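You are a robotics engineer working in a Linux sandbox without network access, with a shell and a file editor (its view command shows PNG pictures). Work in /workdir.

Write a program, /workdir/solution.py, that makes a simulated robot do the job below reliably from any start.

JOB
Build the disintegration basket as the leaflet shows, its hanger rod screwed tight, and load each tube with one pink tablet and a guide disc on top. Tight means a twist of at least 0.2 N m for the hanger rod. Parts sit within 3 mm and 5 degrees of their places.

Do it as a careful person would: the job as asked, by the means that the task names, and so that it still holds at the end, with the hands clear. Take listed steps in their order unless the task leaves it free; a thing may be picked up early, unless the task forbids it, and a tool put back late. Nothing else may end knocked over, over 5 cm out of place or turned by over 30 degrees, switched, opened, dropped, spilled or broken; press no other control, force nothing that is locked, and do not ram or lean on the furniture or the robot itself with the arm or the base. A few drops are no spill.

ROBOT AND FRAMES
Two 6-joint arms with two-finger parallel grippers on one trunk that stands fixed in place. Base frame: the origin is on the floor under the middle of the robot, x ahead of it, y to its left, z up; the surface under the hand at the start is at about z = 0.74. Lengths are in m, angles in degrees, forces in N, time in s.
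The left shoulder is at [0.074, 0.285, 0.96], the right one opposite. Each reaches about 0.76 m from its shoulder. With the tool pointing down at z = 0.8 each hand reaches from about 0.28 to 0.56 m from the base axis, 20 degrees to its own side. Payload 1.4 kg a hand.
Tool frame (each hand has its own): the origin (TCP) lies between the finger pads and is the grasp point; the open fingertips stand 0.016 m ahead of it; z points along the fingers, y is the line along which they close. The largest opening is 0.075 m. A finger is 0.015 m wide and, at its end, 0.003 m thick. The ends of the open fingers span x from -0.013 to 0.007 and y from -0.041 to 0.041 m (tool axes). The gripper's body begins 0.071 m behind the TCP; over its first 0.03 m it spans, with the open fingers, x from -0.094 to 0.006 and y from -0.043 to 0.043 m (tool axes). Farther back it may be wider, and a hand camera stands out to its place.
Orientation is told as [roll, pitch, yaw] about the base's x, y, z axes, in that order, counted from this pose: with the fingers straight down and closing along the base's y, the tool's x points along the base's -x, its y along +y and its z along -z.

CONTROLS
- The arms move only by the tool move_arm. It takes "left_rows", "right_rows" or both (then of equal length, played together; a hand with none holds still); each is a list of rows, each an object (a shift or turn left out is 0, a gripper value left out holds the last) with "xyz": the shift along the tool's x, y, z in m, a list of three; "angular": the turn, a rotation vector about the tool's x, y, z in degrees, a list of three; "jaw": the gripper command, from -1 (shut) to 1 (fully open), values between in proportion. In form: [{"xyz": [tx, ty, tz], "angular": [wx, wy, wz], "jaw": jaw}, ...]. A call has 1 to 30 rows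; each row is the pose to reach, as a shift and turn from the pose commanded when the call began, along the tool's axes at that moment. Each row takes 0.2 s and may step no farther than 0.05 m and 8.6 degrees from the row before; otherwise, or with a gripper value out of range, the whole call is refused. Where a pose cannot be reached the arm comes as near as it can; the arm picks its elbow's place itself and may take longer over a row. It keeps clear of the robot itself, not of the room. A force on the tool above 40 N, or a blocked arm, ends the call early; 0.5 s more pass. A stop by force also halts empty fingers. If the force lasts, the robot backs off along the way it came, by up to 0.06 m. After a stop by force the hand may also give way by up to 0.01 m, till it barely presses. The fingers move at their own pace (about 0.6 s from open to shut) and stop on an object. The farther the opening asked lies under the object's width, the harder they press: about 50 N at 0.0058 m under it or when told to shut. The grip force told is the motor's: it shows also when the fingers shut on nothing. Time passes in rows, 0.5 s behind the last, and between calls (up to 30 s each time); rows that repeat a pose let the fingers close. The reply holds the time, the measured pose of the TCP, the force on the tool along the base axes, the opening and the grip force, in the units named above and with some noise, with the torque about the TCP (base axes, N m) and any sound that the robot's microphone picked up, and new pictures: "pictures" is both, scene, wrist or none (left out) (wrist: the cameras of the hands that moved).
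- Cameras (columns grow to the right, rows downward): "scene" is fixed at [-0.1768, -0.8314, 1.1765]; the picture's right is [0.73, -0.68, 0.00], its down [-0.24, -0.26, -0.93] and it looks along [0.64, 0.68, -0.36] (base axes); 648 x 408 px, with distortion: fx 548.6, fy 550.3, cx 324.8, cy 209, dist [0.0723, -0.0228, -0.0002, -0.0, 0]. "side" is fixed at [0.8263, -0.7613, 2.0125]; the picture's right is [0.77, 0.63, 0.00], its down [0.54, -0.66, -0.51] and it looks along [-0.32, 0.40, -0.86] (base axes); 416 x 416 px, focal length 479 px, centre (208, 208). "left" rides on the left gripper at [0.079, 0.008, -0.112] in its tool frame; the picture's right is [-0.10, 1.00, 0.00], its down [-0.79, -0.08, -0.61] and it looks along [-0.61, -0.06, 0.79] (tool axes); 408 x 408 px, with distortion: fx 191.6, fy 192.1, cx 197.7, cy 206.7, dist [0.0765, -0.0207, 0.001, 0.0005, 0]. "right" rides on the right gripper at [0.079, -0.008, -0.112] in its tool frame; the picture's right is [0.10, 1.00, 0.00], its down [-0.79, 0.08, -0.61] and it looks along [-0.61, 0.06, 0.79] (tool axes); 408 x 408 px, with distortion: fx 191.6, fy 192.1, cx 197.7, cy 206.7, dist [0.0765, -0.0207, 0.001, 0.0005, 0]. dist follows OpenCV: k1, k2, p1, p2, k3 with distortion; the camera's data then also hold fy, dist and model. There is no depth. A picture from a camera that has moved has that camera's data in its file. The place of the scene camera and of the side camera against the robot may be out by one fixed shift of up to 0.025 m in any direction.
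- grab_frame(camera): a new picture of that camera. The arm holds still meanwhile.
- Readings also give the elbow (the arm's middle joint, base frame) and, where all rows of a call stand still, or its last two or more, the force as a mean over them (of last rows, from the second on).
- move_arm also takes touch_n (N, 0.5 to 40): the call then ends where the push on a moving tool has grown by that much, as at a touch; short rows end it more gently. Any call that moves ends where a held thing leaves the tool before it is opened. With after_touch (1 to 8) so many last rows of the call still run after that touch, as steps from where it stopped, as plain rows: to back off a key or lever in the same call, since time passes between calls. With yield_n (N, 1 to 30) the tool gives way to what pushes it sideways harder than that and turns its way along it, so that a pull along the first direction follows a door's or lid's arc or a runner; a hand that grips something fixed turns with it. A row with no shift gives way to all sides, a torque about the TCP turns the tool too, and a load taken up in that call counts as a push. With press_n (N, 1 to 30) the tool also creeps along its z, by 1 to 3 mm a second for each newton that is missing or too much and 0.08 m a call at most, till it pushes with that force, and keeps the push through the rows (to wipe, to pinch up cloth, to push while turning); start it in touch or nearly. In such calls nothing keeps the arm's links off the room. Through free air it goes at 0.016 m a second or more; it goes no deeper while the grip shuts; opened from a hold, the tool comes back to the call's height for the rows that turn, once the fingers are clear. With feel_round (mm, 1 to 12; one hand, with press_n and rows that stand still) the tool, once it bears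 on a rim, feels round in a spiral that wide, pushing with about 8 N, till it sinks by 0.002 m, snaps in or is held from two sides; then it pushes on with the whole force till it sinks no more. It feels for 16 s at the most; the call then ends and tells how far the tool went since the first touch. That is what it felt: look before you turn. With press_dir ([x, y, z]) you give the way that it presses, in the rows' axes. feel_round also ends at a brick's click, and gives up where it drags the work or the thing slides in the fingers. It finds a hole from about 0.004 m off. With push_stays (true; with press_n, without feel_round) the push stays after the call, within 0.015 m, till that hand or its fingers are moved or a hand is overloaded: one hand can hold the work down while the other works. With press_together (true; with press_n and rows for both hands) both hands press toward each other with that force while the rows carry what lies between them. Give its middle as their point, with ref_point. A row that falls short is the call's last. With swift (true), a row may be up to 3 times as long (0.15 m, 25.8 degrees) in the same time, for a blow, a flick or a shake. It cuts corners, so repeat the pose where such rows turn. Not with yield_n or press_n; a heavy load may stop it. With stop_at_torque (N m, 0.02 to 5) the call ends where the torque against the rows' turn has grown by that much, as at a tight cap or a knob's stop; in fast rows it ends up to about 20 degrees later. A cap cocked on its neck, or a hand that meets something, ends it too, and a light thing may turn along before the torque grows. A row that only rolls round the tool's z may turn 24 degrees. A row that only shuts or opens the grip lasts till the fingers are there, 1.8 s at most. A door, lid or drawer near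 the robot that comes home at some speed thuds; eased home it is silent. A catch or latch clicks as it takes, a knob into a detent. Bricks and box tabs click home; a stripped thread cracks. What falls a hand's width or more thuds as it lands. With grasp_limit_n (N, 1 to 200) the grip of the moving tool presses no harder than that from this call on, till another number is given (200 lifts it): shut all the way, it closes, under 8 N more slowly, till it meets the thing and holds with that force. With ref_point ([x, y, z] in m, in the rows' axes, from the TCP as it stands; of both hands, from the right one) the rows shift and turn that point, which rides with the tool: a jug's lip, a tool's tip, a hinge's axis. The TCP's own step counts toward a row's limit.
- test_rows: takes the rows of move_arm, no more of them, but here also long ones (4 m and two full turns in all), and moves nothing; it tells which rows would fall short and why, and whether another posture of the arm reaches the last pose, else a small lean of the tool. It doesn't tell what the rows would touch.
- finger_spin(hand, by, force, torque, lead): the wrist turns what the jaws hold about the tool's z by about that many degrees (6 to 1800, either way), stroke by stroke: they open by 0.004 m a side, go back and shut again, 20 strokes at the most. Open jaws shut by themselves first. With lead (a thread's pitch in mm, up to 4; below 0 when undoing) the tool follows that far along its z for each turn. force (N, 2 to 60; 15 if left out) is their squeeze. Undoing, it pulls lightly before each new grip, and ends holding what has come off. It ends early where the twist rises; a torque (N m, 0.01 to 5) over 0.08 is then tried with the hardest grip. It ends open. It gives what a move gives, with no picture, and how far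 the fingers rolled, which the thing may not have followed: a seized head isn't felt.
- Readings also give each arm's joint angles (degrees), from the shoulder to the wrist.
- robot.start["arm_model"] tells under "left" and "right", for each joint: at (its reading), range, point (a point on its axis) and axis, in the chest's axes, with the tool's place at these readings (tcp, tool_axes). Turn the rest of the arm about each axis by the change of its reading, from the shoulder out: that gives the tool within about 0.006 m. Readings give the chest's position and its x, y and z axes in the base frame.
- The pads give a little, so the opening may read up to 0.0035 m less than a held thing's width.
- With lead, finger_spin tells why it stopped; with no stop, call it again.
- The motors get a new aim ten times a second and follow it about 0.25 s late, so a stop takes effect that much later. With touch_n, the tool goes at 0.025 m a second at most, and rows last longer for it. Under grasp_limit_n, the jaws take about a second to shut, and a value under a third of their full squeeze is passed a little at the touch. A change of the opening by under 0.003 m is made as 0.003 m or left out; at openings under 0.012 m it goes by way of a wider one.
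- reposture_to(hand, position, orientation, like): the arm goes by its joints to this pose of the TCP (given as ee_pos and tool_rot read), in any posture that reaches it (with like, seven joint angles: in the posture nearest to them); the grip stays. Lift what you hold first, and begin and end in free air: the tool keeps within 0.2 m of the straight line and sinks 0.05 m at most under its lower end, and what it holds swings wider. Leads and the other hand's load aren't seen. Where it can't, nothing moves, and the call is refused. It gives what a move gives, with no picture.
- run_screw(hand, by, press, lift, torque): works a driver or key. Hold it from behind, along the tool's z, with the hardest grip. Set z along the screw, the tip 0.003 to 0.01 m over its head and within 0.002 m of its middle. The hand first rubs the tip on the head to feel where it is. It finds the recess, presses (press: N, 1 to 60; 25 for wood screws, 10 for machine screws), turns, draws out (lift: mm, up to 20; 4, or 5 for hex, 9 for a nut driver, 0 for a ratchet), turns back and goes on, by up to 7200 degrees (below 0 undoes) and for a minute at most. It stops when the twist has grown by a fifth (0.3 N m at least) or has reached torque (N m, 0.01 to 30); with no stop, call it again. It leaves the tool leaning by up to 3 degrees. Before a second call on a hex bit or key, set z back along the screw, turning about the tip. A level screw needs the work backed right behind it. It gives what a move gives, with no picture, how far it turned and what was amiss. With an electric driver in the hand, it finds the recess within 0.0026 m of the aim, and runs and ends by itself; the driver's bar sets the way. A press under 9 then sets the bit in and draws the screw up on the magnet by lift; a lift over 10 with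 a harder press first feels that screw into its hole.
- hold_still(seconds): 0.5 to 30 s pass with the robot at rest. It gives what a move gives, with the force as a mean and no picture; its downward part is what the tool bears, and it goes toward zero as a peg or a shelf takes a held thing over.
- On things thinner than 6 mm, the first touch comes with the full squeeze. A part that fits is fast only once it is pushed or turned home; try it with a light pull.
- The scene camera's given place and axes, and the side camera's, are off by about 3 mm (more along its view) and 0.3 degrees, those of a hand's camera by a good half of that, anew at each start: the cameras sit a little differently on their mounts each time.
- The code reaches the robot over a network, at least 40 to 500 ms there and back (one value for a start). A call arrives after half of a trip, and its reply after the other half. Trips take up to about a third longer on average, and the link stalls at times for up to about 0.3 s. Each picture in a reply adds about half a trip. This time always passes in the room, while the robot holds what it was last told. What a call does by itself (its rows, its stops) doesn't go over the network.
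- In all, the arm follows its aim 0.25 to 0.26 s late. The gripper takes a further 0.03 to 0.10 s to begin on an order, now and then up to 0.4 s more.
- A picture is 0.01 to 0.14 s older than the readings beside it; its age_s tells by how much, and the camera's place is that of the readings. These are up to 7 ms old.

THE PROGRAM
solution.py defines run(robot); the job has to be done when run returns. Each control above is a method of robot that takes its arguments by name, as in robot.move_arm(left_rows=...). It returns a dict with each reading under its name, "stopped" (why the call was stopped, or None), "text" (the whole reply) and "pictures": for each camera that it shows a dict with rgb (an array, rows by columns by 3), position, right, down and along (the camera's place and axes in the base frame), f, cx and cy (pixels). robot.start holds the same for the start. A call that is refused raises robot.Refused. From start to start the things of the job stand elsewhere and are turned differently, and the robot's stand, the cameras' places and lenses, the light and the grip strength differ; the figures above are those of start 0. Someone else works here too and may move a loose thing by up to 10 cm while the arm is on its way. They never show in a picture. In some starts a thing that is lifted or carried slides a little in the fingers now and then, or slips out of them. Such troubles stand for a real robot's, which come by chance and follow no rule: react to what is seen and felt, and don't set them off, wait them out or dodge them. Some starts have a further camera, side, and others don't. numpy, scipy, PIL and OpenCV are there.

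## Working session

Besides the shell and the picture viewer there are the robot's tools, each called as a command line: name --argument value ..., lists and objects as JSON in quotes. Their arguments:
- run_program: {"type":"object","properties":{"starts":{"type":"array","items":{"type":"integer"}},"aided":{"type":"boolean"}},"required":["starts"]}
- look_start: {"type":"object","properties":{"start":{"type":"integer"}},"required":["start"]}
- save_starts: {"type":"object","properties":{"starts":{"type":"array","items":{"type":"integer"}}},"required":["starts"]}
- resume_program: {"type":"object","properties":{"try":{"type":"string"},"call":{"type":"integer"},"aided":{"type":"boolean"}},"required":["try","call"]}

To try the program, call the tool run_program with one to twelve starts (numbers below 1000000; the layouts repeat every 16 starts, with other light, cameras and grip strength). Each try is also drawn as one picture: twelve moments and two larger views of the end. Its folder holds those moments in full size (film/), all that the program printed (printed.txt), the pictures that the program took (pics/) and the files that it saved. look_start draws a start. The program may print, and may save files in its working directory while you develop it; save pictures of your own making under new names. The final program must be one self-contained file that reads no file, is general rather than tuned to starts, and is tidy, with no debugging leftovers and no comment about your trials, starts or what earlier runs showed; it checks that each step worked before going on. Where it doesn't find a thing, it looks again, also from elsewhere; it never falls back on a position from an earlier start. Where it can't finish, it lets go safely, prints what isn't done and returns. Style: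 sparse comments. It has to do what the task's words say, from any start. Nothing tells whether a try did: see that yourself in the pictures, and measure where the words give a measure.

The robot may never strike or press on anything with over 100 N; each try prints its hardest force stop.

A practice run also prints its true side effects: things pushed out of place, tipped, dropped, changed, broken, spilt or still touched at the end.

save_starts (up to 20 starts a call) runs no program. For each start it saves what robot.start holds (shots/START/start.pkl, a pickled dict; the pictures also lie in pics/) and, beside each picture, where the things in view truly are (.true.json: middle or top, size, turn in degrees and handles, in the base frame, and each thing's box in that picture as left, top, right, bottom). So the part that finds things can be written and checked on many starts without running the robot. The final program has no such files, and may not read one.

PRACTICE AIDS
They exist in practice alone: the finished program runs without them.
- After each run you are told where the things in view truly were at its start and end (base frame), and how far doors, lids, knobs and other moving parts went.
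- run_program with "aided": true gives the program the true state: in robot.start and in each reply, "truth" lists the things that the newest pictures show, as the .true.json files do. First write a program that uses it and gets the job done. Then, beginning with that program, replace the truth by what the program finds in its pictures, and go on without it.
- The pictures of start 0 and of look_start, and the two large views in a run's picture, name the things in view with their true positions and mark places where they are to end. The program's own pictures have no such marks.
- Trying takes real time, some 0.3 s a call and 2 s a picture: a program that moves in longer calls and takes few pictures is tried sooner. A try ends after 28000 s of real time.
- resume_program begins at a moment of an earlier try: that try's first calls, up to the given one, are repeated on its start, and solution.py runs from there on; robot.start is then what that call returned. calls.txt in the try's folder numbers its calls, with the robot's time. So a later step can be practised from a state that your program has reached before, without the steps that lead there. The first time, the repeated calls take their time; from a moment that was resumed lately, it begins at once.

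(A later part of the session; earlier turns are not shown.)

```bash
cd /workdir && cat src/p1_base.py src/p2_view.py src/p3_arm.py
```

```text
"""Builds the disintegration basket and loads its tubes, guided by the two hand cameras.

Poses are 4x4 matrices in the base frame, lengths in metres, angles in radians.
"""
import itertools
from contextlib import suppress
from functools import cached_property
from types import SimpleNamespace

import cv2
import numpy as np
from scipy import ndimage
from scipy.optimize import least_squares
from scipy.spatial.transform import Rotation

DEG = np.pi / 180
MM = 1e-3
X, Y, Z = 0, 1, 2

TABLE = 0.74
PLATE_R, HOLE_RING = 48 * MM, 31 * MM
PLATE_Z = TABLE + 26 * MM
POCKET_DEPTH, RECESS_DEPTH = 6 * MM, 4.5 * MM
TUBE_R, TUBE_LEN = 13 * MM, 77.5 * MM
LID_THICK, HUB_R, HUB_HEIGHT = 9 * MM, 12.3 * MM, 15 * MM
TABLET_R, TABLET_THICK = 6 * MM, 6 * MM
DISC_R, DISC_THICK = 10.35 * MM, 9.5 * MM
ROD_R, ROD_LEN, KNOB_R, KNOB_HEIGHT, BUTTON_HEIGHT = 6 * MM, 85 * MM, 13 * MM, 15.5 * MM, 18 * MM
HOLDER, DISC_RACK = (60 * MM, 60 * MM, 40 * MM), (270 * MM, 110 * MM, 6 * MM)
RAIL_OFFSET = 30 * MM
LID_TOP = TUBE_LEN - POCKET_DEPTH - RECESS_DEPTH + LID_THICK
HUB_TOP = LID_TOP + HUB_HEIGHT
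HOLE_ANGLES = (90 + 60 * np.arange(6)) * DEG
HOLES = HOLE_RING * np.c_[np.cos(HOLE_ANGLES), np.sin(HOLE_ANGLES), np.zeros(6)]
BORES = np.array([[0, 0, 4.75], [6, 0, 4.75], [0, 6, 4.75], [-6, 0, 4.75], [0, -6, 4.75]]) * MM


class Setback(Exception):
    """A step did not work out; it may be tried again."""


# ---------------------------------------------------------------- geometry

def rot(axis, angle):
    i, j = (axis + 1) % 3, (axis + 2) % 3
    T = np.tile(np.eye(4), np.shape(angle) + (1, 1))
    T[..., i, i] = T[..., j, j] = np.cos(angle)
    T[..., j, i] = np.sin(angle)
    T[..., i, j] = -np.sin(angle)
    return T


def at(p):
    T = np.tile(np.eye(4), np.shape(p)[:-1] + (1, 1))
    T[..., :3, 3] = p
    return T


def shift(x=0., y=0., z=0.):
    return at(np.stack(np.broadcast_arrays(x, y, z), -1))


def twist(v):
    """Pose from a shift and a rotation vector."""
    v = np.asarray(v, float)
    T = at(v[..., :3])
    T[..., :3, :3] = Rotation.from_rotvec(v[..., 3:]).as_matrix()
    return T


def untwist(T):
    return np.concatenate([T[..., :3, 3], Rotation.from_matrix(T[..., :3, :3]).as_rotvec()], -1)


def carry(T, points):
    return points @ np.swapaxes(T[..., :3, :3], -1, -2) + T[..., None, :3, 3]


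def norm(v):
    return np.linalg.norm(v, axis=-1)


def unit(v):
    return v / norm(v)[..., None]


def wrap(angle, period=2 * np.pi):
    return (angle + period / 2) % period - period / 2


def bearing(v):
    return np.arctan2(v[..., 1], v[..., 0])


def grid(*axes):
    return [a.ravel() for a in np.meshgrid(*axes, indexing='ij')]


inv = np.linalg.inv
DOWN = np.diag([-1., 1., -1., 1.])


def facing(yaw, lean):
    """Tool orientation with the fingers leaning from straight down toward the direction yaw."""
    return rot(Z, yaw) @ rot(Y, -lean) @ DOWN


# ---------------------------------------------------------------- the arms

UPPER_ARM, FOREARM, ELBOW_BEND, WRIST = 0.264, 0.2523, 0.24, 0.0742
WRIST_TO_TCP = np.array([0.044, 0, 0.1664])
JOINT_LOW = np.array([-148, -88, 2, -88, -88, -118]) * DEG
JOINT_HIGH = np.array([148, 118, 175, 88, 88, 118]) * DEG
MAX_OPENING = 75 * MM
CAMERA_MOUNT = {
    'left': shift(0.079, 0.0078, -0.113) @ rot(Z, 95.59 * DEG) @ rot(X, -37.74 * DEG),
    'right': shift(0.0793, -0.0082, -0.1116) @ rot(Z, 84.41 * DEG) @ rot(X, -37.72 * DEG)}


def link_frames(q):
    q = np.moveaxis(q, -1, 0)
    elbow = rot(Z, q[0]) @ shift(x=0.02) @ rot(Y, q[1]) @ shift(z=UPPER_ARM)
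    forearm = elbow @ rot(Y, q[2] - ELBOW_BEND) @ shift(z=FOREARM)
    wrist = forearm @ rot(Y, q[3] + ELBOW_BEND) @ shift(z=WRIST)
    return elbow, forearm, wrist, wrist @ rot(X, q[4]) @ rot(Z, q[5]) @ at(WRIST_TO_TCP)


def forward(q):
    """Tool poses in the frame of the arm's root."""
    return link_frames(q)[-1]


def inverse(T):
    """Joint angles for tool poses; NaN where the arm is too short."""
    w = T[..., :3, 3] - T[..., :3, :3] @ WRIST_TO_TCP
    swing = bearing(w)
    M = rot(Z, -swing) @ T
    dip = np.arctan2(M[..., 0, 2], M[..., 2, 2]) % (2 * np.pi)
    N = rot(Y, -dip) @ M
    r = norm(w[..., :2]) - 0.02 - WRIST * np.sin(dip)
    z = w[..., 2] - WRIST * np.cos(dip)
    c = (r * r + z * z - UPPER_ARM ** 2 - FOREARM ** 2) / (2 * UPPER_ARM * FOREARM)
    bend = np.arccos(np.where(abs(c) <= 1, c, np.nan))
    shoulder = np.arctan2(r, z) - np.arctan2(FOREARM * np.sin(bend), UPPER_ARM + FOREARM * np.cos(bend))
    elbow = bend + ELBOW_BEND
    return np.stack([swing, shoulder, elbow, dip - shoulder - elbow,
                     np.arctan2(-N[..., 1, 2], N[..., 2, 2]), np.arctan2(-N[..., 0, 1], N[..., 0, 0])], -1)


def sag(q):
    """How far the shoulder and the wrist give under the arm's own weight."""
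    dip = q[..., 1:4].sum(-1)
    out = np.zeros(np.shape(q))
    out[..., 1] = (0.2 + 0.35 * np.sin(q[..., 1])) * DEG
    out[..., 3] = 0.55 * np.sin(dip) * DEG
    out[..., 4] = 0.34 * np.cos(dip) * np.sin(q[..., 4]) * DEG
    return out


def finger_points():
    """Surface points of one finger; y counts outward from its pad."""
    points = []
    for z in (16, 13, 10, 6, 2, -3, -9, -16, -25, -36, -50, -64, -78):
        back = np.interp(z, (-50, -14, 10, 16), (-94, -38, -13, -7))
        thick = np.interp(z, (-55, -19, -10, 0, 16), (29, 10.3, 6.8, 4.7, 3))
        xs = np.linspace(back, 7.5, int((7.5 - back) / (5 if z > -5 else 11)) + 2)
        points += [(x, y, z) for x in xs for y in (0, thick)]
    return np.array(points) * MM


def palm_balls():
    """Balls (x, y, z, radius) round the gripper's body and its camera."""
    balls = [(x, y, z, 12) for x in (-84, -64, -44, -24, -4) for y in (-36, -12, 12, 36) for z in (-80, -96)]
    balls += [(-44, 0, z, 34) for z in (-120, -145, -170)]
    balls += [(x, 0, -125, 9) for x in (0, 20, 40, 60)] + [(87, y, -122, 16) for y in (-8, 8)]
    return np.array(balls, float) * MM


FINGER, PALM = finger_points(), palm_balls()


def hand_balls(opening):
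    finger = np.c_[FINGER + [0, opening / 2, 0], np.zeros(len(FINGER))]
    return np.vstack([finger, finger * [1, -1, 1, 1], PALM])


# ---------------------------------------------------------------- pictures

def sample(image, uv, mode=cv2.INTER_LINEAR):
    uv = np.asarray(uv, np.float32)
    flat = uv.reshape(-1, uv.shape[-2], 2)
    values = cv2.remap(image, flat, None, mode, borderMode=cv2.BORDER_REPLICATE)
    return values.reshape(uv.shape[:-1] + image.shape[2:])


def is_teal(rgb):
    r, g, b = np.moveaxis(cv2.blur(rgb, (3, 3)), -1, 0)
    return (r < 0.6 * g) & (g > 0.52 * b) & (g < 1.05 * b) & (b > 0.2 * np.median(b))


def is_blue(colour):
    return (colour[..., 2] > 1.45 * colour[..., 1]) & (colour[..., 2] > 0.8)


class View:
    """One picture of a hand camera. Its pose follows the arm's calibration."""

    def __init__(self, arm, picture):
        self.arm, self.opening = arm, arm.opening
        self.rgb = picture['rgb'].astype(np.float32)
        self.focal = np.array([picture['f'], picture.get('fy', picture['f'])])
        self.centre = np.array([picture['cx'], picture['cy']])
        self.dist = np.array(picture.get('dist', np.zeros(5)), float)
        given = at(picture['position'])
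        given[:3, :3] = Rotation.from_matrix(np.transpose([picture[k] for k in ('right', 'down', 'along')])).as_matrix()
        self.reading = inverse(at(-arm.told_root) @ given @ inv(CAMERA_MOUNT[arm.side]))
        self.reading[0] -= arm.slack
        self.update()
        self.open_sky = self.not_hidden_by_hand()

    @cached_property
    def colour(self):
        """The picture with the bench top as (1, 1, 1)."""
        some = cv2.blur(self.rgb, (3, 3))[20:260:3, ::3][self.open_sky[20:260:3, ::3] > 0] + 0.01
        relative = some / self.arm.bench_colour
        hue = np.ptp(relative, axis=1) / relative.mean(1)
        return self.rgb / np.median(some[hue <= max(0.15, np.quantile(hue, 0.2))], 0)

    @cached_property
    def grey(self):
        return self.colour.mean(2)

    @property
    def relief(self):
        """The same, for edges that may be bright on either side."""
        return self.grey

    @cached_property
    def green(self):
        """The tint of the glass: on grey it looks green, on the blue rack pale. NaN where it cannot be told."""
        colour = cv2.GaussianBlur(self.colour, (0, 0), 0.8)
        green = colour @ np.float32([-0.5, 1, -0.5])
        blue = cv2.morphologyEx(is_blue(colour).astype(np.uint8), cv2.MORPH_CLOSE, np.ones((25, 25), np.uint8))
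        unclear = cv2.dilate(blue | is_teal(self.colour), np.ones((7, 7), np.uint8)) > 0
        level = np.clip(128 + 400 * np.where(unclear, 0, green), 0, 255).astype(np.uint8)
        green = np.where(unclear, np.nan, green - (cv2.medianBlur(level, 91) - np.float32(127.5)) / 400)
        rack = cv2.erode(blue, np.ones((5, 5), np.uint8)) > 0
        if rack.any():
            pale = colour[rack, 0] / (colour[rack, 2] + 0.01)
            green[rack] = 0.3 * (pale - np.median(pale))
        return green

    @cached_property
    def pink(self):
        return self.colour @ np.float32([1, -1, 0])

    def update(self):
        self.tool = self.arm.pose(self.arm.to_true(self.reading))
        self.pose = self.tool @ self.arm.mount
        self.eye = self.pose[:3, 3]

    def image_of(self, local):
        x, y = np.moveaxis(local[..., :2] / np.maximum(local[..., 2:], 0.3 * norm(local)[..., None]), -1, 0)
        k1, k2, p1, p2 = self.dist[:4]
        r = x * x + y * y
        gain = 1 + k1 * np.minimum(r, 2.5) + k2 * np.minimum(r, 2.5) ** 2
        return np.stack([x * gain + 2 * p1 * x * y + p2 * (r + 2 * x * x),
                         y * gain + p1 * (r + 2 * y * y) + 2 * p2 * x * y], -1) * self.focal + self.centre

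    def pixel(self, points):
        return self.image_of((points - self.eye) @ self.pose[:3, :3])

    def ray(self, uv):
        K = np.array([[self.focal[0], 0, self.centre[0]], [0, self.focal[1], self.centre[1]], [0, 0, 1]])
        flat = cv2.undistortPoints(np.array(uv, float).reshape(-1, 1, 2), K, self.dist)[:, 0]
        return unit(np.c_[flat, np.ones(len(flat))] @ self.pose[:3, :3].T).reshape(np.shape(uv)[:-1] + (3,))

    def at_height(self, uv, z):
        d = self.ray(uv)
        return self.eye + d * ((z - self.eye[2]) / np.minimum(d[..., 2], -0.02))[..., None]

    def not_hidden_by_hand(self):
        mask = np.zeros(self.rgb.shape[:2], np.uint8)
        mask[2:-2, 2:-2] = 1
        finger = FINGER + [0, self.opening / 2, 0]
        body = np.transpose(grid((-0.094, 0.008), (-0.052, 0.052), (-0.058, -0.15)))
        parts = [finger[(finger[:, 2] >= low) & (finger[:, 2] <= high)] * [1, side, 1]
                 for side in (-1, 1) for low, high in ((-0.017, 1), (-1, -0.015))]
        for part in parts + [body]:
            uv = self.image_of(carry(inv(self.arm.mount), part))
            cv2.fillConvexPoly(mask, cv2.convexHull(uv.round().astype(np.int32)), 0)
        return cv2.erode(mask, np.ones((5, 5), np.uint8))

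    def shows(self, points):
        return sample(self.open_sky, self.pixel(np.atleast_2d(points)), cv2.INTER_NEAREST) > 0

    def plan(self, image, xs, ys, z):
        """The picture laid onto a level plane, and where that plane is in view."""
        uv = self.pixel(np.stack(np.broadcast_arrays(xs[:, None], ys[None, :], z), -1))
        return sample(image, uv), sample(self.open_sky, uv, cv2.INTER_NEAREST) > 0


# ---------------------------------------------------------------- fitting outlines to pictures

FAINTEST = {'grey': 0.025, 'relief': 0.035, 'green': 0.012, 'pink': 0.05}


def circle(centre, radius, count, eye):
    """Points, tangents and outward normals of a level circle, and which points face the eye."""
    a = (np.arange(count) + 0.5) * 2 * np.pi / count
    out = np.c_[np.cos(a), np.sin(a), 0 * a]
    points = np.asarray(centre) + radius * out
    return points, np.cross([0, 0, 1.], out), out, ((eye - points) * out).sum(1) > 0


def outline(*pieces):
    """Joins pieces (points, tangents, directions to the darker side, which of them to keep)."""
    return [np.concatenate([piece[k][piece[3]] for piece in pieces]) for k in range(3)]


def behind_post(points, eye, centre, radius, low, high):
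    """Which points an upright cylinder hides from the eye."""
    heights = np.linspace(low, high, 8)[:, None]
    t = np.clip((heights - points[:, 2]) / (eye[2] - points[:, 2]), 0, 1)[..., None]
    crossing = points + t * (eye - points)
    return ((norm(crossing[..., :2] - centre[:2]) < radius) & (t[..., 0] > 0)).any(0)


def find_edges(view, channel, T, points, tangents, darker, reach):
    """Searches across each point of an outline for a step in a channel, or a bright line if it has no dark side."""
    image = getattr(view, channel)
    uv, along, across = (view.pixel(carry(T, points + 1e-4 * d)) for d in (0, tangents, darker))
    along = unit(along - uv + 1e-12)
    normal = along[:, ::-1] * [-1, 1]
    normal *= np.where(((across - uv) * normal).sum(1) < 0, -1, 1)[:, None]
    steps = np.arange(-reach - 2, reach + 2.01, 0.5)
    line = uv[:, None] + normal[:, None] * steps[:, None]
    profile = sum(sample(image, line + k * along[:, None], cv2.INTER_CUBIC) for k in (-0.8, 0, 0.8)) / 3
    known = ~np.isnan(profile[:, len(steps) // 2])
    ridge = profile[:, 4:-4] - (profile[:, :-8] + profile[:, 8:]) / 2
    response = np.where(norm(darker)[:, None] > 0, profile[:, 3:-5] - profile[:, 5:-3], ridge / 2)
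    response = np.nan_to_num(abs(response) if channel == 'relief' else response)
    before, here, after = response[:, :-2], response[:, 1:-1], response[:, 2:]
    steps = steps[5:-5]
    peaks = np.where((here >= before) & (here > after), here, 0)
    best = np.arange(len(uv)), (peaks * np.exp(-0.5 * (steps / reach) ** 2)).argmax(1)
    offset = steps[best[1]] + (before - after)[best] / (4 * np.minimum((before - 2 * here + after)[best], -1e-6))
    seen = known & (sample(view.open_sky, uv, cv2.INTER_NEAREST) > 0)
    found = seen & (peaks[best] > FAINTEST[channel])
    return SimpleNamespace(view=view, points=points[found], uv=(uv + normal * offset[:, None])[found], normal=normal[found],
                           is_step=(norm(darker[found]) > 0) & (channel != 'relief'), sought=seen.sum())


class Fit:
    """The pose of an outline that best matches some pictures, held near a guess by slack (in its own axes)."""

    GLOW = 0.3  # pixels by which bright faces may look larger than they are

    def __init__(self, views, shape, guess, slack, reaches=(4, 3, 2, 1.5)):
        slack = np.diag(slack) if np.ndim(slack) == 1 else slack
        x = np.zeros(7)
        probes = np.vstack([np.zeros(6), np.eye(6) * 1e-5])
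        for reach in reaches:
            T = guess @ twist(slack @ x[:6])
            edges = [find_edges(view, channel, T, *lines, reach) for view in views
                     for channel, lines in shape(carry(inv(T), view.eye[None])[0]).items()]
            glow = self.GLOW * np.concatenate([e.is_step for e in edges])
            for _ in range(3):
                T = guess @ twist(slack @ x[:6] + probes)
                errors = np.hstack([((e.view.pixel(carry(T, e.points)) - e.uv) * e.normal).sum(-1) for e in edges])
                miss = errors[0] + glow * x[6]
                slope = np.vstack([slack.T @ (errors[1:] - errors[0]) * 1e5, glow])
                weighted = slope / (1 + (miss / (0.25 * reach)) ** 2) / 0.6 ** 2
                information = weighted @ slope.T + np.eye(7)
                x -= np.linalg.solve(information, weighted @ miss + x)
        self.pose = guess @ twist(slack @ x[:6])
        self.place = self.pose[:3, 3]
        self.spread = slack @ inv(information)[:6, :6] @ slack.T
        self.edges, self.miss = edges, miss  #D
        self.count = int((abs(miss) < 0.7).sum())
        self.quality = self.count / max(sum(e.sought for e in edges), 1)


def slack(across, up, tilt, spin):
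    return [across * MM, across * MM, up * MM, tilt * DEG, tilt * DEG, spin * DEG]


def slack_about(frame, amounts):
    """Slack along and about the axes of a frame that is given in the fitted thing's own."""
    return untwist(frame @ twist(np.diag(amounts) * 1e-3) @ inv(frame)).T * 1e3


def hole_rims(eye, near_radius, far_radius, far_drop, holes=HOLES):
    for centre in holes:
        points, tangents, out, near = circle(centre, near_radius, 24, eye)
        points[~near] = centre + far_radius * out[~near] - [0, 0, far_drop]
        yield points, tangents, -out, np.ones(24, bool)


def base_shape(eye, open_holes=HOLES):
    """The lower plate on its stand, about the middle of the plate's top."""
    points, tangents, out, near = circle((0, 0, 0), PLATE_R, 72, eye)
    points[near, 2] = -6.4 * MM
    pieces = [(points, tangents, out, np.ones(72, bool)), *hole_rims(eye, 13.95 * MM, 13.4 * MM, 1 * MM, open_holes)]
    for x, y in itertools.product((-63 * MM, 63 * MM), repeat=2):
        pieces.append(circle((x, y, -14.7 * MM), 4 * MM, 10, eye)[:3] + (np.ones(10, bool),))
    return {'grey': outline(*pieces)}


def lid_shape(eye):
    """The top plate, about the middle of its flat top."""
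    pieces = [circle((0, 0, 0), PLATE_R, 72, eye)[:3] + (np.ones(72, bool),)]
    pieces += hole_rims(eye, 11.7 * MM, 10.7 * MM, 1.5 * MM)
    seen = [~behind_post(piece[0], eye, np.zeros(3), HUB_R + MM, 0, HUB_HEIGHT) for piece in pieces]
    return {'grey': outline(*[piece[:3] + (keep,) for piece, keep in zip(pieces, seen)])}


def cylinder_pieces(eye, radius, low, high, count):
    """The silhouette of a cylinder along z."""
    for z, end_in_view in ((low, eye[2] < low), (high, eye[2] > high)):
        points, tangents, out, near = circle((0, 0, z), radius, count, eye)
        yield points, tangents, unit(out + [0, 0, 1 if z == high else -1]), near != end_in_view
    zs = np.linspace(low, high, int(count * (high - low) / (2 * np.pi * radius)) + 3)[1:-1]
    for side in (-1, 1):
        angle = bearing(eye) + side * np.arccos(min(radius / norm(eye[:2]), 1))
        out = np.tile([np.cos(angle), np.sin(angle), 0], (len(zs), 1))
        yield radius * out + np.outer(zs, [0, 0, 1]), 0 * out + [0, 0, 1], out, np.full(len(zs), norm(eye[:2]) > 1.3 * radius)


def box_shape(size):
    """The silhouette of a dark box."""
    def shape(eye):
        half, pieces = np.array(size) / 2, []
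        for axis, a, b in itertools.product(range(3), (-1, 1), (-1, 1)):
            i, j = (axis + 1) % 3, (axis + 2) % 3
            points = np.zeros((min(int(size[axis] / 0.005), 16), 3))
            points[:, axis] = np.linspace(-0.88, 0.88, len(points)) * half[axis]
            points[:, i], points[:, j] = a * half[i], b * half[j]
            inward = 0 * points - a * np.eye(3)[i] - b * np.eye(3)[j]
            on_outline = (a * eye[i] > half[i]) != (b * eye[j] > half[j])
            pieces.append((points, 0 * points + np.eye(3)[axis], inward, np.full(len(points), on_outline)))
        return {'grey': outline(*pieces)}
    return shape


def tube_shape(eye):
    rings = [circle((0, 0, z), 12 * MM, 24, eye) for z in (-TUBE_LEN / 2, TUBE_LEN / 2)]
    return {'green': outline(*cylinder_pieces(eye, TUBE_R, -TUBE_LEN / 2, TUBE_LEN / 2, 16)),
            'grey': outline(*[(points, tangents, 0 * out, np.ones(24, bool)) for points, tangents, out, _ in rings])}


def tablet_shape(eye):
    return {'pink': outline(*cylinder_pieces(eye, TABLET_R, -TABLET_THICK / 2, TABLET_THICK / 2, 20))}


def rod_shape(eye):
    shaft = list(cylinder_pieces(eye, ROD_R, -ROD_LEN, -KNOB_R * eye[2] / norm(eye[:2]) - 2 * MM, 24))
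    return {'relief': outline(*cylinder_pieces(eye, KNOB_R, 0, KNOB_HEIGHT, 28), shaft[0], *shaft[2:])}


def disc_shape(eye):
    return {'grey': outline(circle((0, 0, DISC_THICK / 2), DISC_R, 28, eye)[:3] + (np.ones(28, bool),))}


def match_bores(view, guess, slack):
    """The pose of a disc, from the five dark bores in its top, and how clearly they show."""
    lines = np.ones((1, 7)), np.ones((5, 1)), np.eye(5), np.eye(5)[::-1]
    light = np.minimum.reduce([cv2.morphologyEx(view.grey, cv2.MORPH_CLOSE, np.uint8(line)) for line in lines])
    spots = cv2.GaussianBlur(1 - view.grey / (light + 0.01), (0, 0), 0.6)
    random = np.random.default_rng(0)
    x, spins = random.normal(size=(30000, 6)), random.uniform(0, np.pi / 2, 30000)
    for spread in (0.25, 0.15, 0.08, 0.04, 0.02, 0):
        poses = guess @ twist(x @ slack.T) @ rot(Z, spins)
        darkness = np.maximum(sample(spots, view.pixel(carry(poses, BORES)), cv2.INTER_CUBIC), 0)
        best = np.argsort(0.001 * norm(x) ** 2 - np.sqrt(darkness).mean(1))[:300]
        pose, clearness = poses[best[0]], np.sort(darkness[best[0]])[1]
        x = np.repeat(x[best], 15, 0) + spread * random.normal(size=(4500, 6))
        spins = np.repeat(spins[best], 15) + 0.4 * spread * random.normal(size=4500)
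    return pose, clearness


# ---------------------------------------------------------------- moving

RUN_UP = np.array([0.8, 0, 0, 0, 0.8, 0.8]) * DEG
SWING_PLAY = 0.3 * DEG
MOST_LEAD = np.repeat([16 * MM, 4 * DEG], 3)


def straight(start, end, step):
    """Poses along a straight line, without its start."""
    move = untwist(inv(start) @ end)
    count = int(max(norm(move[:3]) / step, norm(move[3:]) / (170 * DEG * step))) + 1
    return start @ twist(move * np.linspace(0, 1, count + 1)[1:, None])


class Arm:
    """An arm whose true joint angles are its readings plus offsets that the camera finds."""

    def __init__(self, robot, side):
        self.robot, self.side = robot, side
        self.outward = 1 if side == 'left' else -1
        self.told_root = np.array(robot.start['chest position']) + [0.06, 0.3 * self.outward, 0]
        self.root, self.offset, self.mount = at(self.told_root), np.zeros(6), CAMERA_MOUNT[side]
        self.reading, self.slack = np.zeros(6), 0.
        self.take(robot.start)
        self.aim, self.lead = self.reading, np.zeros(6)
        self.hold, self.held = None, None
        self.bench_colour = np.ones(3, np.float32)

    def take(self, reply):
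        self.reply = reply
        roll, pitch, yaw = np.array(reply[self.side + '_tool_rot']) * DEG
        read = at(reply[self.side + '_ee_pos'] - self.told_root) @ rot(Z, yaw) @ rot(Y, pitch) @ rot(X, roll) @ DOWN
        before, self.reading = self.reading, inverse(read)
        if np.isnan(self.reading).any():
            self.reading[1:4] = np.array(reply[self.side + '_joint angles'])[[1, 3, 4]] * DEG
        self.slack = np.clip(self.slack + self.reading[0] - before[0], 0, SWING_PLAY)
        self.opening = reply[self.side + '_width']

    def to_true(self, reading):
        return reading + self.offset + sag(reading)

    def to_reading(self, q):
        return q - self.offset - sag(q - self.offset)

    @property
    def joints(self):
        return self.to_true(self.reading) - [self.slack, 0, 0, 0, 0, 0]

    @property
    def tool(self):
        return self.pose(self.joints)

    def pose(self, q):
        return self.root @ forward(q)

    def solve(self, T, margin=3 * DEG):
        """True joint angles for tool poses, NaN where out of reach."""
        q = inverse(inv(self.root) @ T)
        read = self.to_reading(q)
        fine = ((read > JOINT_LOW + margin) & (read < JOINT_HIGH - margin)).all(-1) & (read[..., 2] > ELBOW_BEND + margin)
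        return np.where(fine[..., None], q, np.nan)

    def reaches(self, T, margin=3 * DEG):
        return ~np.isnan(self.solve(T, margin)[..., 0])

    def station(self, swing, radius, height, lean):
        """The joint angles that hold the hand at this radius from the arm's root, swung inward by so many degrees."""
        foot = at(self.root[:3, 3] * [1, 1, 0]) @ rot(Z, -self.outward * swing * DEG)
        return self.solve(foot @ shift(radius, 0, height) @ facing(0, lean * DEG))

    def play(self, aims, opening=None, pace=0.04, look=False, **options):
        """Runs through joint aims, at least one row each. A stop is left in self.stopped."""
        path = [self.aim]
        for q in aims:
            fine = forward(np.linspace(path[-1], q, 13))
            steps = untwist(inv(fine[:-1]) @ fine[1:])
            count = int(12 * max(norm(steps[:, :3]).max() / pace, norm(steps[:, 3:]).max() / (190 * DEG * pace))) + 1
            path += list(np.linspace(path[-1], q, count + 1)[1:])
        jaw = {} if opening is None else {'jaw': float(np.clip(2 * opening / MAX_OPENING - 1, -1, 1))}
        for first in range(1, len(path), 20):
            part = np.array(path[first:first + 20])
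            moves = untwist(inv(forward(self.aim)) @ forward(part))
            rows = [{'xyz': m[:3].tolist(), 'angular': (m[3:] / DEG).tolist(), **jaw} for m in moves]
            if look and first + 20 >= len(path):
                options['pictures'] = 'wrist'
            self.take(self.robot.move_arm(**{self.side + '_rows': rows}, **options))
            self.stopped = self.reply['stopped'] or next((key for key in self.reply if 'out of reach' in key), None)
            self.aim = self.reading if self.stopped else part[-1]
            if self.stopped:
                break

    def look(self):
        pictures = self.reply.get('pictures') or {}
        if self.side not in pictures:
            pictures = self.robot.grab_frame(camera=self.side)['pictures']
        return View(self, pictures[self.side])

    def travel(self, waypoints, **options):
        """Goes through true joint angles. The joints that bear no weight end from one side, so that their play lies alike."""
        *aims, goal = self.to_reading(np.array(waypoints))
        self.play(aims + [goal + RUN_UP] * 2 + [goal + RUN_UP / 2, goal, goal], **options)
        self.slack = 0.
        self.take_lead()

    def take_lead(self):
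        """Aims ahead from now on by what the hand now falls short."""
        self.lead = -self.miss(self.pose(self.to_true(self.aim)))
        self.lead[3:] *= norm(self.lead[3:]) > 0.7 * DEG

    @property
    def load(self):
        """Balls round what the hand holds, in the tool's frame."""
        return np.pad(carry(self.hold, self.held.kind.balls[:, :3]), ((0, 0), (0, 1))) if self.held else np.zeros((0, 4))

    def foot(self, tool):
        """The foot of what the hand holds, or else the TCP, for a tool pose."""
        return (tool @ self.hold @ shift(z=self.held.kind.bottom) if self.held else tool)[..., :3, 3]

    def miss(self, tool):
        """How far the foot is shifted, and the hand turned, from where this tool pose has them."""
        return np.r_[self.foot(self.tool) - self.foot(tool), untwist(self.tool @ inv(tool))[3:]]

    def glide(self, tools, pace=0.012, **options):
        """Goes straight through near poses, aiming ahead by what friction and load held back in the last free moves."""
        feet = self.foot(tools)
        ends = [self.pose(self.to_true(self.aim)), *(at(feet) @ twist(self.lead) @ at(-feet) @ tools)]
        path = self.to_reading(self.solve(np.vstack([straight(a, b, 0.85 * pace) for a, b in zip(ends, ends[1:])]), -2 * DEG))
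        if np.isnan(path).any():
            raise Setback('out of reach')
        self.play([*path, path[-1]], pace=pace, **options)
        print('   glide', self.miss(tools[-1]) / ([MM] * 3 + [DEG] * 3), 'lead', self.lead / ([MM] * 3 + [DEG] * 3), round(self.slack / DEG, 2), self.reply[self.side + '_wrist_force'], self.stopped or '')  #D

    def push(self, *tools):
        """A short move that may be in touch with something."""
        self.glide(np.array(tools))
        self.check()

    def check(self):
        if self.stopped:
            raise Setback(f'the {self.side} arm was stopped: {self.stopped}')

    def creep(self, *tools):
        """A short move through free air, which teaches how far to aim ahead."""
        self.push(*tools)
        miss = self.miss(tools[-1])
        swing = np.cross([0, 0, 1], self.tool[:3, 3] - self.root[:3, 3])
        aside = miss[:3] @ unit(swing)
        play = (SWING_PLAY * (aside < 0) - self.slack) * (abs(aside) > 0.4 * MM)
        step = np.r_[play * swing - miss[:3], -miss[3:] * (norm(miss[3:]) > 0.7 * DEG)]
        self.lead = np.clip(self.lead + 0.75 * step, -MOST_LEAD, MOST_LEAD)

    def settle(self, tool, within=0.6 * MM, tries=8):
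        """Comes down to a pose again and again until it is met; friction then acts as in the descent that follows."""
        for _ in range(tries):
            miss = self.miss(tool)
            if norm(miss[:2]) < within and abs(miss[2]) < 2 * MM:
                return
            self.creep(shift(z=6 * MM) @ tool, shift(z=2 * MM) @ tool, tool)

    def descend(self, tool, heights):
        for height in heights:
            self.creep(shift(z=height) @ tool)

    def rise(self, height):
        self.push(shift(z=height + 4 * MM) @ self.tool)

    def jaws(self, opening, rows=3, **options):
        self.play([self.aim] * rows, opening, **options)
```

```bash
cd /workdir && cat src/p4_calib.py src/p5_find.py
```

```text
# ---------------------------------------------------------------- the stand and the arms' calibration

def match_plate(image, cell, hole_radius, scale=1.):
    """Best match of a white plate with six holes in a plan view: score, row, column and turn."""
    half = int(0.058 * scale / cell)
    x, y = np.mgrid[-half:half + 1, -half:half + 1] * cell / scale
    best = (-1, 0, 0, 0)
    for turn in np.arange(-30, 30, 6) * DEG:
        template = np.hypot(x, y) < PLATE_R
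        for hole in carry(rot(Z, turn), HOLES):
            template &= np.hypot(x - hole[0], y - hole[1]) > hole_radius
        scores = cv2.matchTemplate(image, template.astype(np.float32), cv2.TM_CCOEFF_NORMED)
        _, score, _, (column, row) = cv2.minMaxLoc(scores)
        best = max(best, (score, row + half, column + half, turn))
    return best


def spot_base(view):
    """Finds the lower plate on its teal stand in a picture whose pose may be several degrees out."""
    teal = is_teal(view.rgb) & (view.open_sky > 0)
    count, _, stats, centres = cv2.connectedComponentsWithStats(teal.astype(np.uint8))
    if count < 2 or stats[1:, 4].max() < 200:
        return None
    middle = view.at_height(centres[1 + stats[1:, 4].argmax()], PLATE_Z - 0.01)
    steps = np.arange(-0.12, 0.12, 0.002)
    image = view.plan(view.rgb[..., 0], middle[0] + steps, middle[1] + steps, PLATE_Z)[0]
    (score, row, column, turn), scale = max((match_plate(image, 0.002, 13.5 * MM, s), s) for s in (0.84, 0.92, 1, 1.09, 1.19))
    if score < 0.55:
        return None
    place = view.eye + ([middle[0] + steps[row], middle[1] + steps[column], PLATE_Z] - view.eye) / scale
    rough = Fit([view], base_shape, at(place) @ rot(Z, turn), slack(20, 20, 5, 5), (4, 3, 2))
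    fits = [Fit([view], base_shape, rough.pose @ rot(Z, k * 60 * DEG), slack(20, 20, 8, 8), (2, 1.5)) for k in (-1, 0, 1)]
    best = max(fits, key=lambda fit: fit.count)
    return best if best.quality > 0.6 and best.count > 110 else None


class Calibration:
    """The errors of both arms and the pose of the base, from sightings of the base."""

    # per arm: pose of the root, joint offsets, pose of the camera on its mount
    PRIOR = np.r_[slack(8, 3, 0.5, 0.01), np.array([0.6, 0.5, 0.5, 2.5, 1.5, 3]) * DEG, slack(1.5, 1.5, 0.2, 0.2)]
    WOBBLE = np.diag(slack(0.3, 0.3, 0.08, 0.08)) ** 2

    def __init__(self, arms):
        self.arms, self.sightings = arms, []
        self.x = None

    @staticmethod
    def base_pose(x):
        return shift(x[0], x[1], PLATE_Z) @ rot(Z, x[2])

    @property
    def base(self):
        return self.base_pose(self.x)

    def add(self, view, fit):
        turn = bearing(fit.pose[:3, 0])
        if self.x is None:
            self.x = np.r_[fit.place[:2], wrap(turn, np.pi), np.zeros(36)]
        seen, spread = inv(view.pose) @ fit.pose, fit.spread
        if abs(wrap(turn - self.x[2])) > np.pi / 2:
            half_turn = np.array([-1, -1, 1] * 2)
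            seen, spread = seen @ rot(Z, np.pi), spread * np.outer(half_turn, half_turn)
        self.sightings.append((self.arms.index(view.arm), view.reading, seen, inv(np.linalg.cholesky(spread + self.WOBBLE))))

    def errors(self, x):
        e = x[3:].reshape(2, 18) * self.PRIOR
        roots = at([arm.told_root for arm in self.arms]) @ twist(e[:, :6])
        return roots, e[:, 6:12], np.array([CAMERA_MOUNT[arm.side] for arm in self.arms]) @ twist(e[:, 12:])

    def solve(self):
        which, readings, seen, whiten = map(np.array, zip(*self.sightings))

        def misses(x):
            roots, offsets, mounts = self.errors(x)
            cameras = roots[which] @ forward(readings + sag(readings) + offsets[which]) @ mounts[which]
            miss = np.einsum('nij,nj->ni', whiten, untwist(inv(cameras @ seen) @ self.base_pose(x)))
            return np.r_[(miss / (1 + (norm(miss)[:, None] / 5) ** 2) ** 0.3).ravel(), x[3:]]

        result = least_squares(misses, self.x, x_scale=[0.005, 0.005, 0.01] + [1] * 36, max_nfev=60)
        self.x, self.misses = result.x, result.fun[:6 * len(which)].reshape(-1, 6)
        for arm, *errors in zip(self.arms, *self.errors(self.x)):
            arm.root, arm.offset, arm.mount = errors


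# ---------------------------------------------------------------- finding things

def balance_colours(views, base):
    """Takes the colour of the bench round the stand as each camera's grey."""
    u, v = grid(np.arange(-0.1, 0.12, 0.01), np.arange(-0.4, 0.4, 0.01))
    points = carry(base, np.c_[u, v, 0 * u + TABLE - PLATE_Z])
    for arm in {view.arm for view in views}:
        own = [view for view in views if view.arm is arm]
        colours = np.vstack([sample(view.rgb, view.pixel(points))[view.shows(points)] for view in own])
        dull = np.ptp(colours, axis=1) < 0.35 * colours.max(1)
        arm.bench_colour = np.median(colours[dull], 0)
    for view in views:
        for channel in ('colour', 'grey', 'green', 'pink'):
            vars(view).pop(channel, None)


def ring_of(inner, outer, cell):
    half = int(outer / cell)
    radius = np.hypot(*np.mgrid[-half:half + 1, -half:half + 1]) * cell
    return ((radius >= inner) & (radius <= outer)).astype(np.float32)


class Plan:
    """Plan views of a part of the bench, fused from several pictures."""

    CELL = 2 * MM

    def __init__(self, views, frame, near, far, half_width):
        self.views, self.frame = views, frame @ shift(near, -half_width, -frame[2, 3])
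        self.shape = int((far - near) / self.CELL), int(2 * half_width / self.CELL)
        self.middle, self.pixels = frame[:3, 3], {}

    def point(self, row, column, z):
        return (self.frame @ shift(row * self.CELL, column * self.CELL, z))[..., :3, 3]

    def cell(self, points):
        return carry(inv(self.frame), np.atleast_2d(points))[..., :2] / self.CELL

    def fuse(self, channel, z):
        """The median of the pictures at a height, of a channel or a function of the view; NaN where none shows it."""
        if z not in self.pixels:
            cells = np.dstack([*np.indices(self.shape) * self.CELL, np.full(self.shape, z)])
            points = carry(self.frame, cells).astype(np.float32)
            self.pixels[z] = []
            for view in self.views:
                uv = view.pixel(points).astype(np.float32)
                shown = (sample(view.open_sky, uv, cv2.INTER_NEAREST) > 0) & (norm(points - view.eye) < 0.66)
                self.pixels[z].append((uv, shown))
        images = [channel(view) if callable(channel) else getattr(view, channel) for view in self.views]
        stack = np.array([np.where(shown, sample(image, uv), np.nan) for image, (uv, shown) in zip(images, self.pixels[z])])
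        stack.sort(0)
        count = (~np.isnan(stack)).sum(0, keepdims=True)
        return sum(np.take_along_axis(stack, k, 0)[0] for k in (np.maximum(count - 1, 0) // 2, count // 2)) / 2

    def peaks(self, score, least, apart):
        score = np.nan_to_num(score, nan=-9)
        rows, columns = np.nonzero((score == ndimage.maximum_filter(score, int(2 * apart / self.CELL) + 1)) & (score > least))
        return sorted(zip(score[rows, columns], rows, columns), reverse=True)

    def rectangles(self, image, length, width, turns, most=1, band=0.012):
        """Poses on the bench where a rectangle stands out most above its border."""
        half = int((np.hypot(length, width) / 2 + band) / self.CELL)
        u, v = np.mgrid[-half:half + 1, -half:half + 1] * self.CELL
        scores = []
        for turn in turns:
            along, across = u * np.cos(turn) + v * np.sin(turn), v * np.cos(turn) - u * np.sin(turn)
            out = np.maximum(abs(along) - length / 2, abs(across) - width / 2)
            inside, border = (out < 0) & (out > -2 * band), (out > 0) & (out < band)
            scores.append(cv2.filter2D(image, -1, np.float32(inside / inside.sum() - border / border.sum())))
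        scores = np.array(scores)
        return [at(self.point(row, column, TABLE)) @ rot(Z, bearing(self.frame[:3, 0]) + turns[scores[:, row, column].argmax()])
                for _, row, column in self.peaks(scores.max(0), 0.03, 0.03)[:most]]

    def patches(self, mask, least):
        """Rectangles (pose, length, width) round the parts of a mask that are wider than least, the largest first."""
        mask = cv2.morphologyEx(mask.astype(np.uint8), cv2.MORPH_OPEN, ring_of(0, least / 2, self.CELL).astype(np.uint8))
        contours = cv2.findContours(mask, cv2.RETR_EXTERNAL, cv2.CHAIN_APPROX_NONE)[0]
        for contour in sorted(contours, key=cv2.contourArea, reverse=True):
            (row, column), size, turn = cv2.minAreaRect(contour[..., ::-1].copy())
            yield (at(self.point(row, column, TABLE)) @ rot(Z, bearing(self.frame[:3, 0]) + turn * DEG),
                   *(np.array(size) + 1) * self.CELL)

    def mean_over(self, image, inner, outer):
        """The mean over a ring round each cell."""
        ring = ring_of(inner, outer, self.CELL)
        return cv2.filter2D(image, -1, ring / ring.sum())


def lying(place, direction):
    return at(place) @ rot(Z, direction) @ rot(Y, np.pi / 2)


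def best_views(views, place, most=6):
    return sorted((view for view in views if view.shows(place)[0]), key=lambda view: norm(view.eye - place))[:most]


def distinct(fits, least, apart):
    """The good fits, best first, without those that repeat a better one."""
    kept = []
    for fit in sorted(fits, key=lambda fit: -fit.quality):
        if fit.quality > least and all(norm((fit.place - other.place)[:2]) > apart for other in kept):
            kept.append(fit)
    return kept


def find_tubes(plan):
    layers = [np.nan_to_num(plan.fuse('green', TABLE + z)) for z in (0.013, 0.04, 0.066)]
    upright = np.minimum.reduce([plan.mean_over(layer, 0, 9 * MM) for layer in layers])
    top = np.nan_to_num(plan.fuse('grey', TABLE + TUBE_LEN), nan=1)
    rim = plan.mean_over(top, 10.5 * MM, 13.5 * MM) - np.maximum(plan.mean_over(top, 5 * MM, 8 * MM), plan.mean_over(top, 16 * MM, 19 * MM))
    peaks = plan.peaks(upright, 0.018, 0.015)[:20] + plan.peaks(rim * (upright > 0.02), 0.04, 0.015)[:10]
    guesses = [(at(plan.point(row, column, TABLE + TUBE_LEN / 2 + 2 * MM)), slack(15, 4, 0.5, 0.01)) for _, row, column in peaks]
    low = plan.mean_over(layers[0], 0, 7 * MM)
    turns = np.arange(0, 180, 10) * DEG

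    def moved(along, across, turn):
        row, column = carry(rot(Z, turn), np.array([[along, across, 0]]))[0, :2] / plan.CELL
        return cv2.warpAffine(low, np.array([[1, 0, -column], [0, 1, -row]]), low.shape[::-1])

    flat = np.array([np.minimum.reduce([moved(along, 0, turn) for along in (-0.029, -0.01, 0.01, 0.029)])
                     - sum(np.maximum(moved(0, across, turn), 0) for across in (-0.024, 0.024)) / 2 for turn in turns])
    for _, row, column in plan.peaks(flat.max(0), 0.018, 0.02)[:12]:
        direction = bearing(plan.frame[:3, 0]) + turns[flat[:, row, column].argmax()]
        guesses.append((lying(plan.point(row, column, TABLE + TUBE_R), direction), np.array([2, 10, 10, 140, 30, 0.1]) * MM))
    fits = [Fit(best_views(plan.views, guess[:3, 3]), tube_shape, guess, room, (6, 4, 3, 2, 1.5))
            for guess, room in guesses if best_views(plan.views, guess[:3, 3])]
    return distinct(fits, 0.2, 0.024)


def find_tablets(plan):
    pink = np.fmax.reduce([plan.fuse('pink', TABLE + z) for z in (0.004, 0.011, 0.018)])
    pink = np.nan_to_num(pink)
    score = plan.mean_over(pink, 0, 4 * MM) - plan.mean_over(np.maximum(pink, 0), 14 * MM, 18 * MM)
    fits = []
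    for _, row, column in plan.peaks(score, 0.1, 0.008)[:20]:
        place = plan.point(row, column, TABLE + 0.006)
        if best_views(plan.views, place):
            fits.append(Fit(best_views(plan.views, place), tablet_shape, at(place), slack(10, 6, 1, 0.01), (5, 3, 2, 1.5)))
    return distinct(fits, 0.2, 0.008)


def find_discs(plan):
    fits = []
    for z in (TABLE + 0.0235, TABLE + DISC_THICK):
        grey = np.nan_to_num(plan.fuse('grey', z), nan=1)
        brightest = cv2.dilate(plan.mean_over(grey, 0, 3 * MM), ring_of(20 * MM, 23 * MM, plan.CELL).astype(np.uint8))
        for _, row, column in plan.peaks(plan.mean_over(grey, 0, 9 * MM) - brightest, 0.15, 0.012)[:14]:
            place = plan.point(row, column, z - DISC_THICK / 2)
            if best_views(plan.views, place):
                fits.append(Fit(best_views(plan.views, place), disc_shape, at(place), slack(6, 1.5, 0.5, 0.01), (3, 2, 1.5)))
    return distinct(fits, 0.2, 0.018)


def find_lid(plan):
    fits = []
    grey = np.nan_to_num(plan.fuse('grey', TABLE + LID_THICK), nan=1)
    for _ in range(3):
        _, row, column, turn = match_plate(grey, plan.CELL, 11 * MM)
        guess = at(plan.point(row, column, TABLE + LID_THICK)) @ rot(Z, bearing(plan.frame[:3, 0]) + turn)
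        grey = cv2.circle(grey.copy(), (column, row), int(PLATE_R / plan.CELL), 1., -1)
        if best_views(plan.views, guess[:3, 3]):
            fits.append(Fit(best_views(plan.views, guess[:3, 3]), lid_shape, guess, slack(6, 2, 1, 6)))
    return distinct(fits, 0.2, 0.05)


def find_disc_rack(plan, discs):
    """The dark rack under the row of discs."""
    dark = -np.clip(np.nan_to_num(plan.fuse('grey', TABLE + 0.004), nan=1), 0.5, 1.05)
    guesses = plan.rectangles(dark, *DISC_RACK[:2], np.arange(0, 180, 3) * DEG, 3)
    if len(discs) > 1:
        a, b = max(itertools.combinations(discs, 2), key=lambda pair: norm(pair[0] - pair[1]))
        guesses += [at([*(a + b)[:2] / 2, TABLE]) @ rot(Z, bearing(a - b)) @ shift(y=side * RAIL_OFFSET) for side in (-1, 1)]
    fits = [Fit(best_views(plan.views, guess[:3, 3]), box_shape(DISC_RACK), guess @ shift(z=DISC_RACK[2] / 2), slack(4, 1, 0.1, 3), (3, 2, 1.5))
            for guess in guesses if best_views(plan.views, guess[:3, 3])]
    best = max(fits, key=lambda fit: fit.quality + 0.1 * sum(norm(disc - fit.place) < 0.13 for disc in discs), default=None)
    return best and at([*best.place[:2], TABLE]) @ rot(Z, bearing(best.pose[:3, 0]))


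def find_leaflet_foot(plan):
    """The middle of the leaflet's lower edge, with x pointing behind it."""
    grey = np.clip(np.nan_to_num(plan.fuse('grey', TABLE + 0.003), nan=1), 0.9, 1.5)
    grey[:int(plan.cell(plan.middle)[0, 0] + 0.06 / plan.CELL)] = 1
    u, v = np.mgrid[-110:111, -110:111] * plan.CELL
    best = (0, 0, 0, 0)
    for turn in np.arange(-30, 30.1, 1.5) * DEG:
        behind, along = u * np.cos(turn) + v * np.sin(turn), v * np.cos(turn) - u * np.sin(turn)
        step = np.sign(behind) * (abs(behind) < 0.012) * (abs(along) < 0.21)
        _, score, _, (column, row) = cv2.minMaxLoc(cv2.filter2D(grey, -1, np.float32(step / abs(step).sum())))
        best = max(best, (score, row, column, turn))
    return at(plan.point(best[1], best[2], TABLE)) @ rot(Z, bearing(plan.frame[:3, 0]) + best[3]) if best[0] > 0.06 else None


def find_holder(plan):
    top = np.nan_to_num(plan.fuse('grey', TABLE + HOLDER[2]), nan=1)
    foot = np.nan_to_num(plan.fuse('grey', TABLE + 0.004), nan=1)
    grey = np.clip(np.maximum(top, foot), 0.5, 1.1)
    block = plan.mean_over(grey, 0.05, 0.065) - plan.mean_over(grey, 0, 0.026)
    hole = np.minimum(plan.mean_over(top, 0.011, 0.02), 0.85) - plan.mean_over(top, 0, 0.005)
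    fits = []
    for _, row, column in plan.peaks(np.minimum(hole, 0.4 * block) + 0.2 * hole, 0.02, 0.015)[:8]:
        guess = at(plan.point(row, column, TABLE + HOLDER[2] / 2))
        views = best_views(plan.views, guess[:3, 3], 5)
        fits += [Fit(views, box_shape(HOLDER), guess @ rot(Z, turn), slack(4, 1, 0.1, 10), (3, 2, 1.5))
                 for turn in np.arange(0, 90, 15) * DEG if views]
    return distinct(fits, 0.2, 0.05)
```

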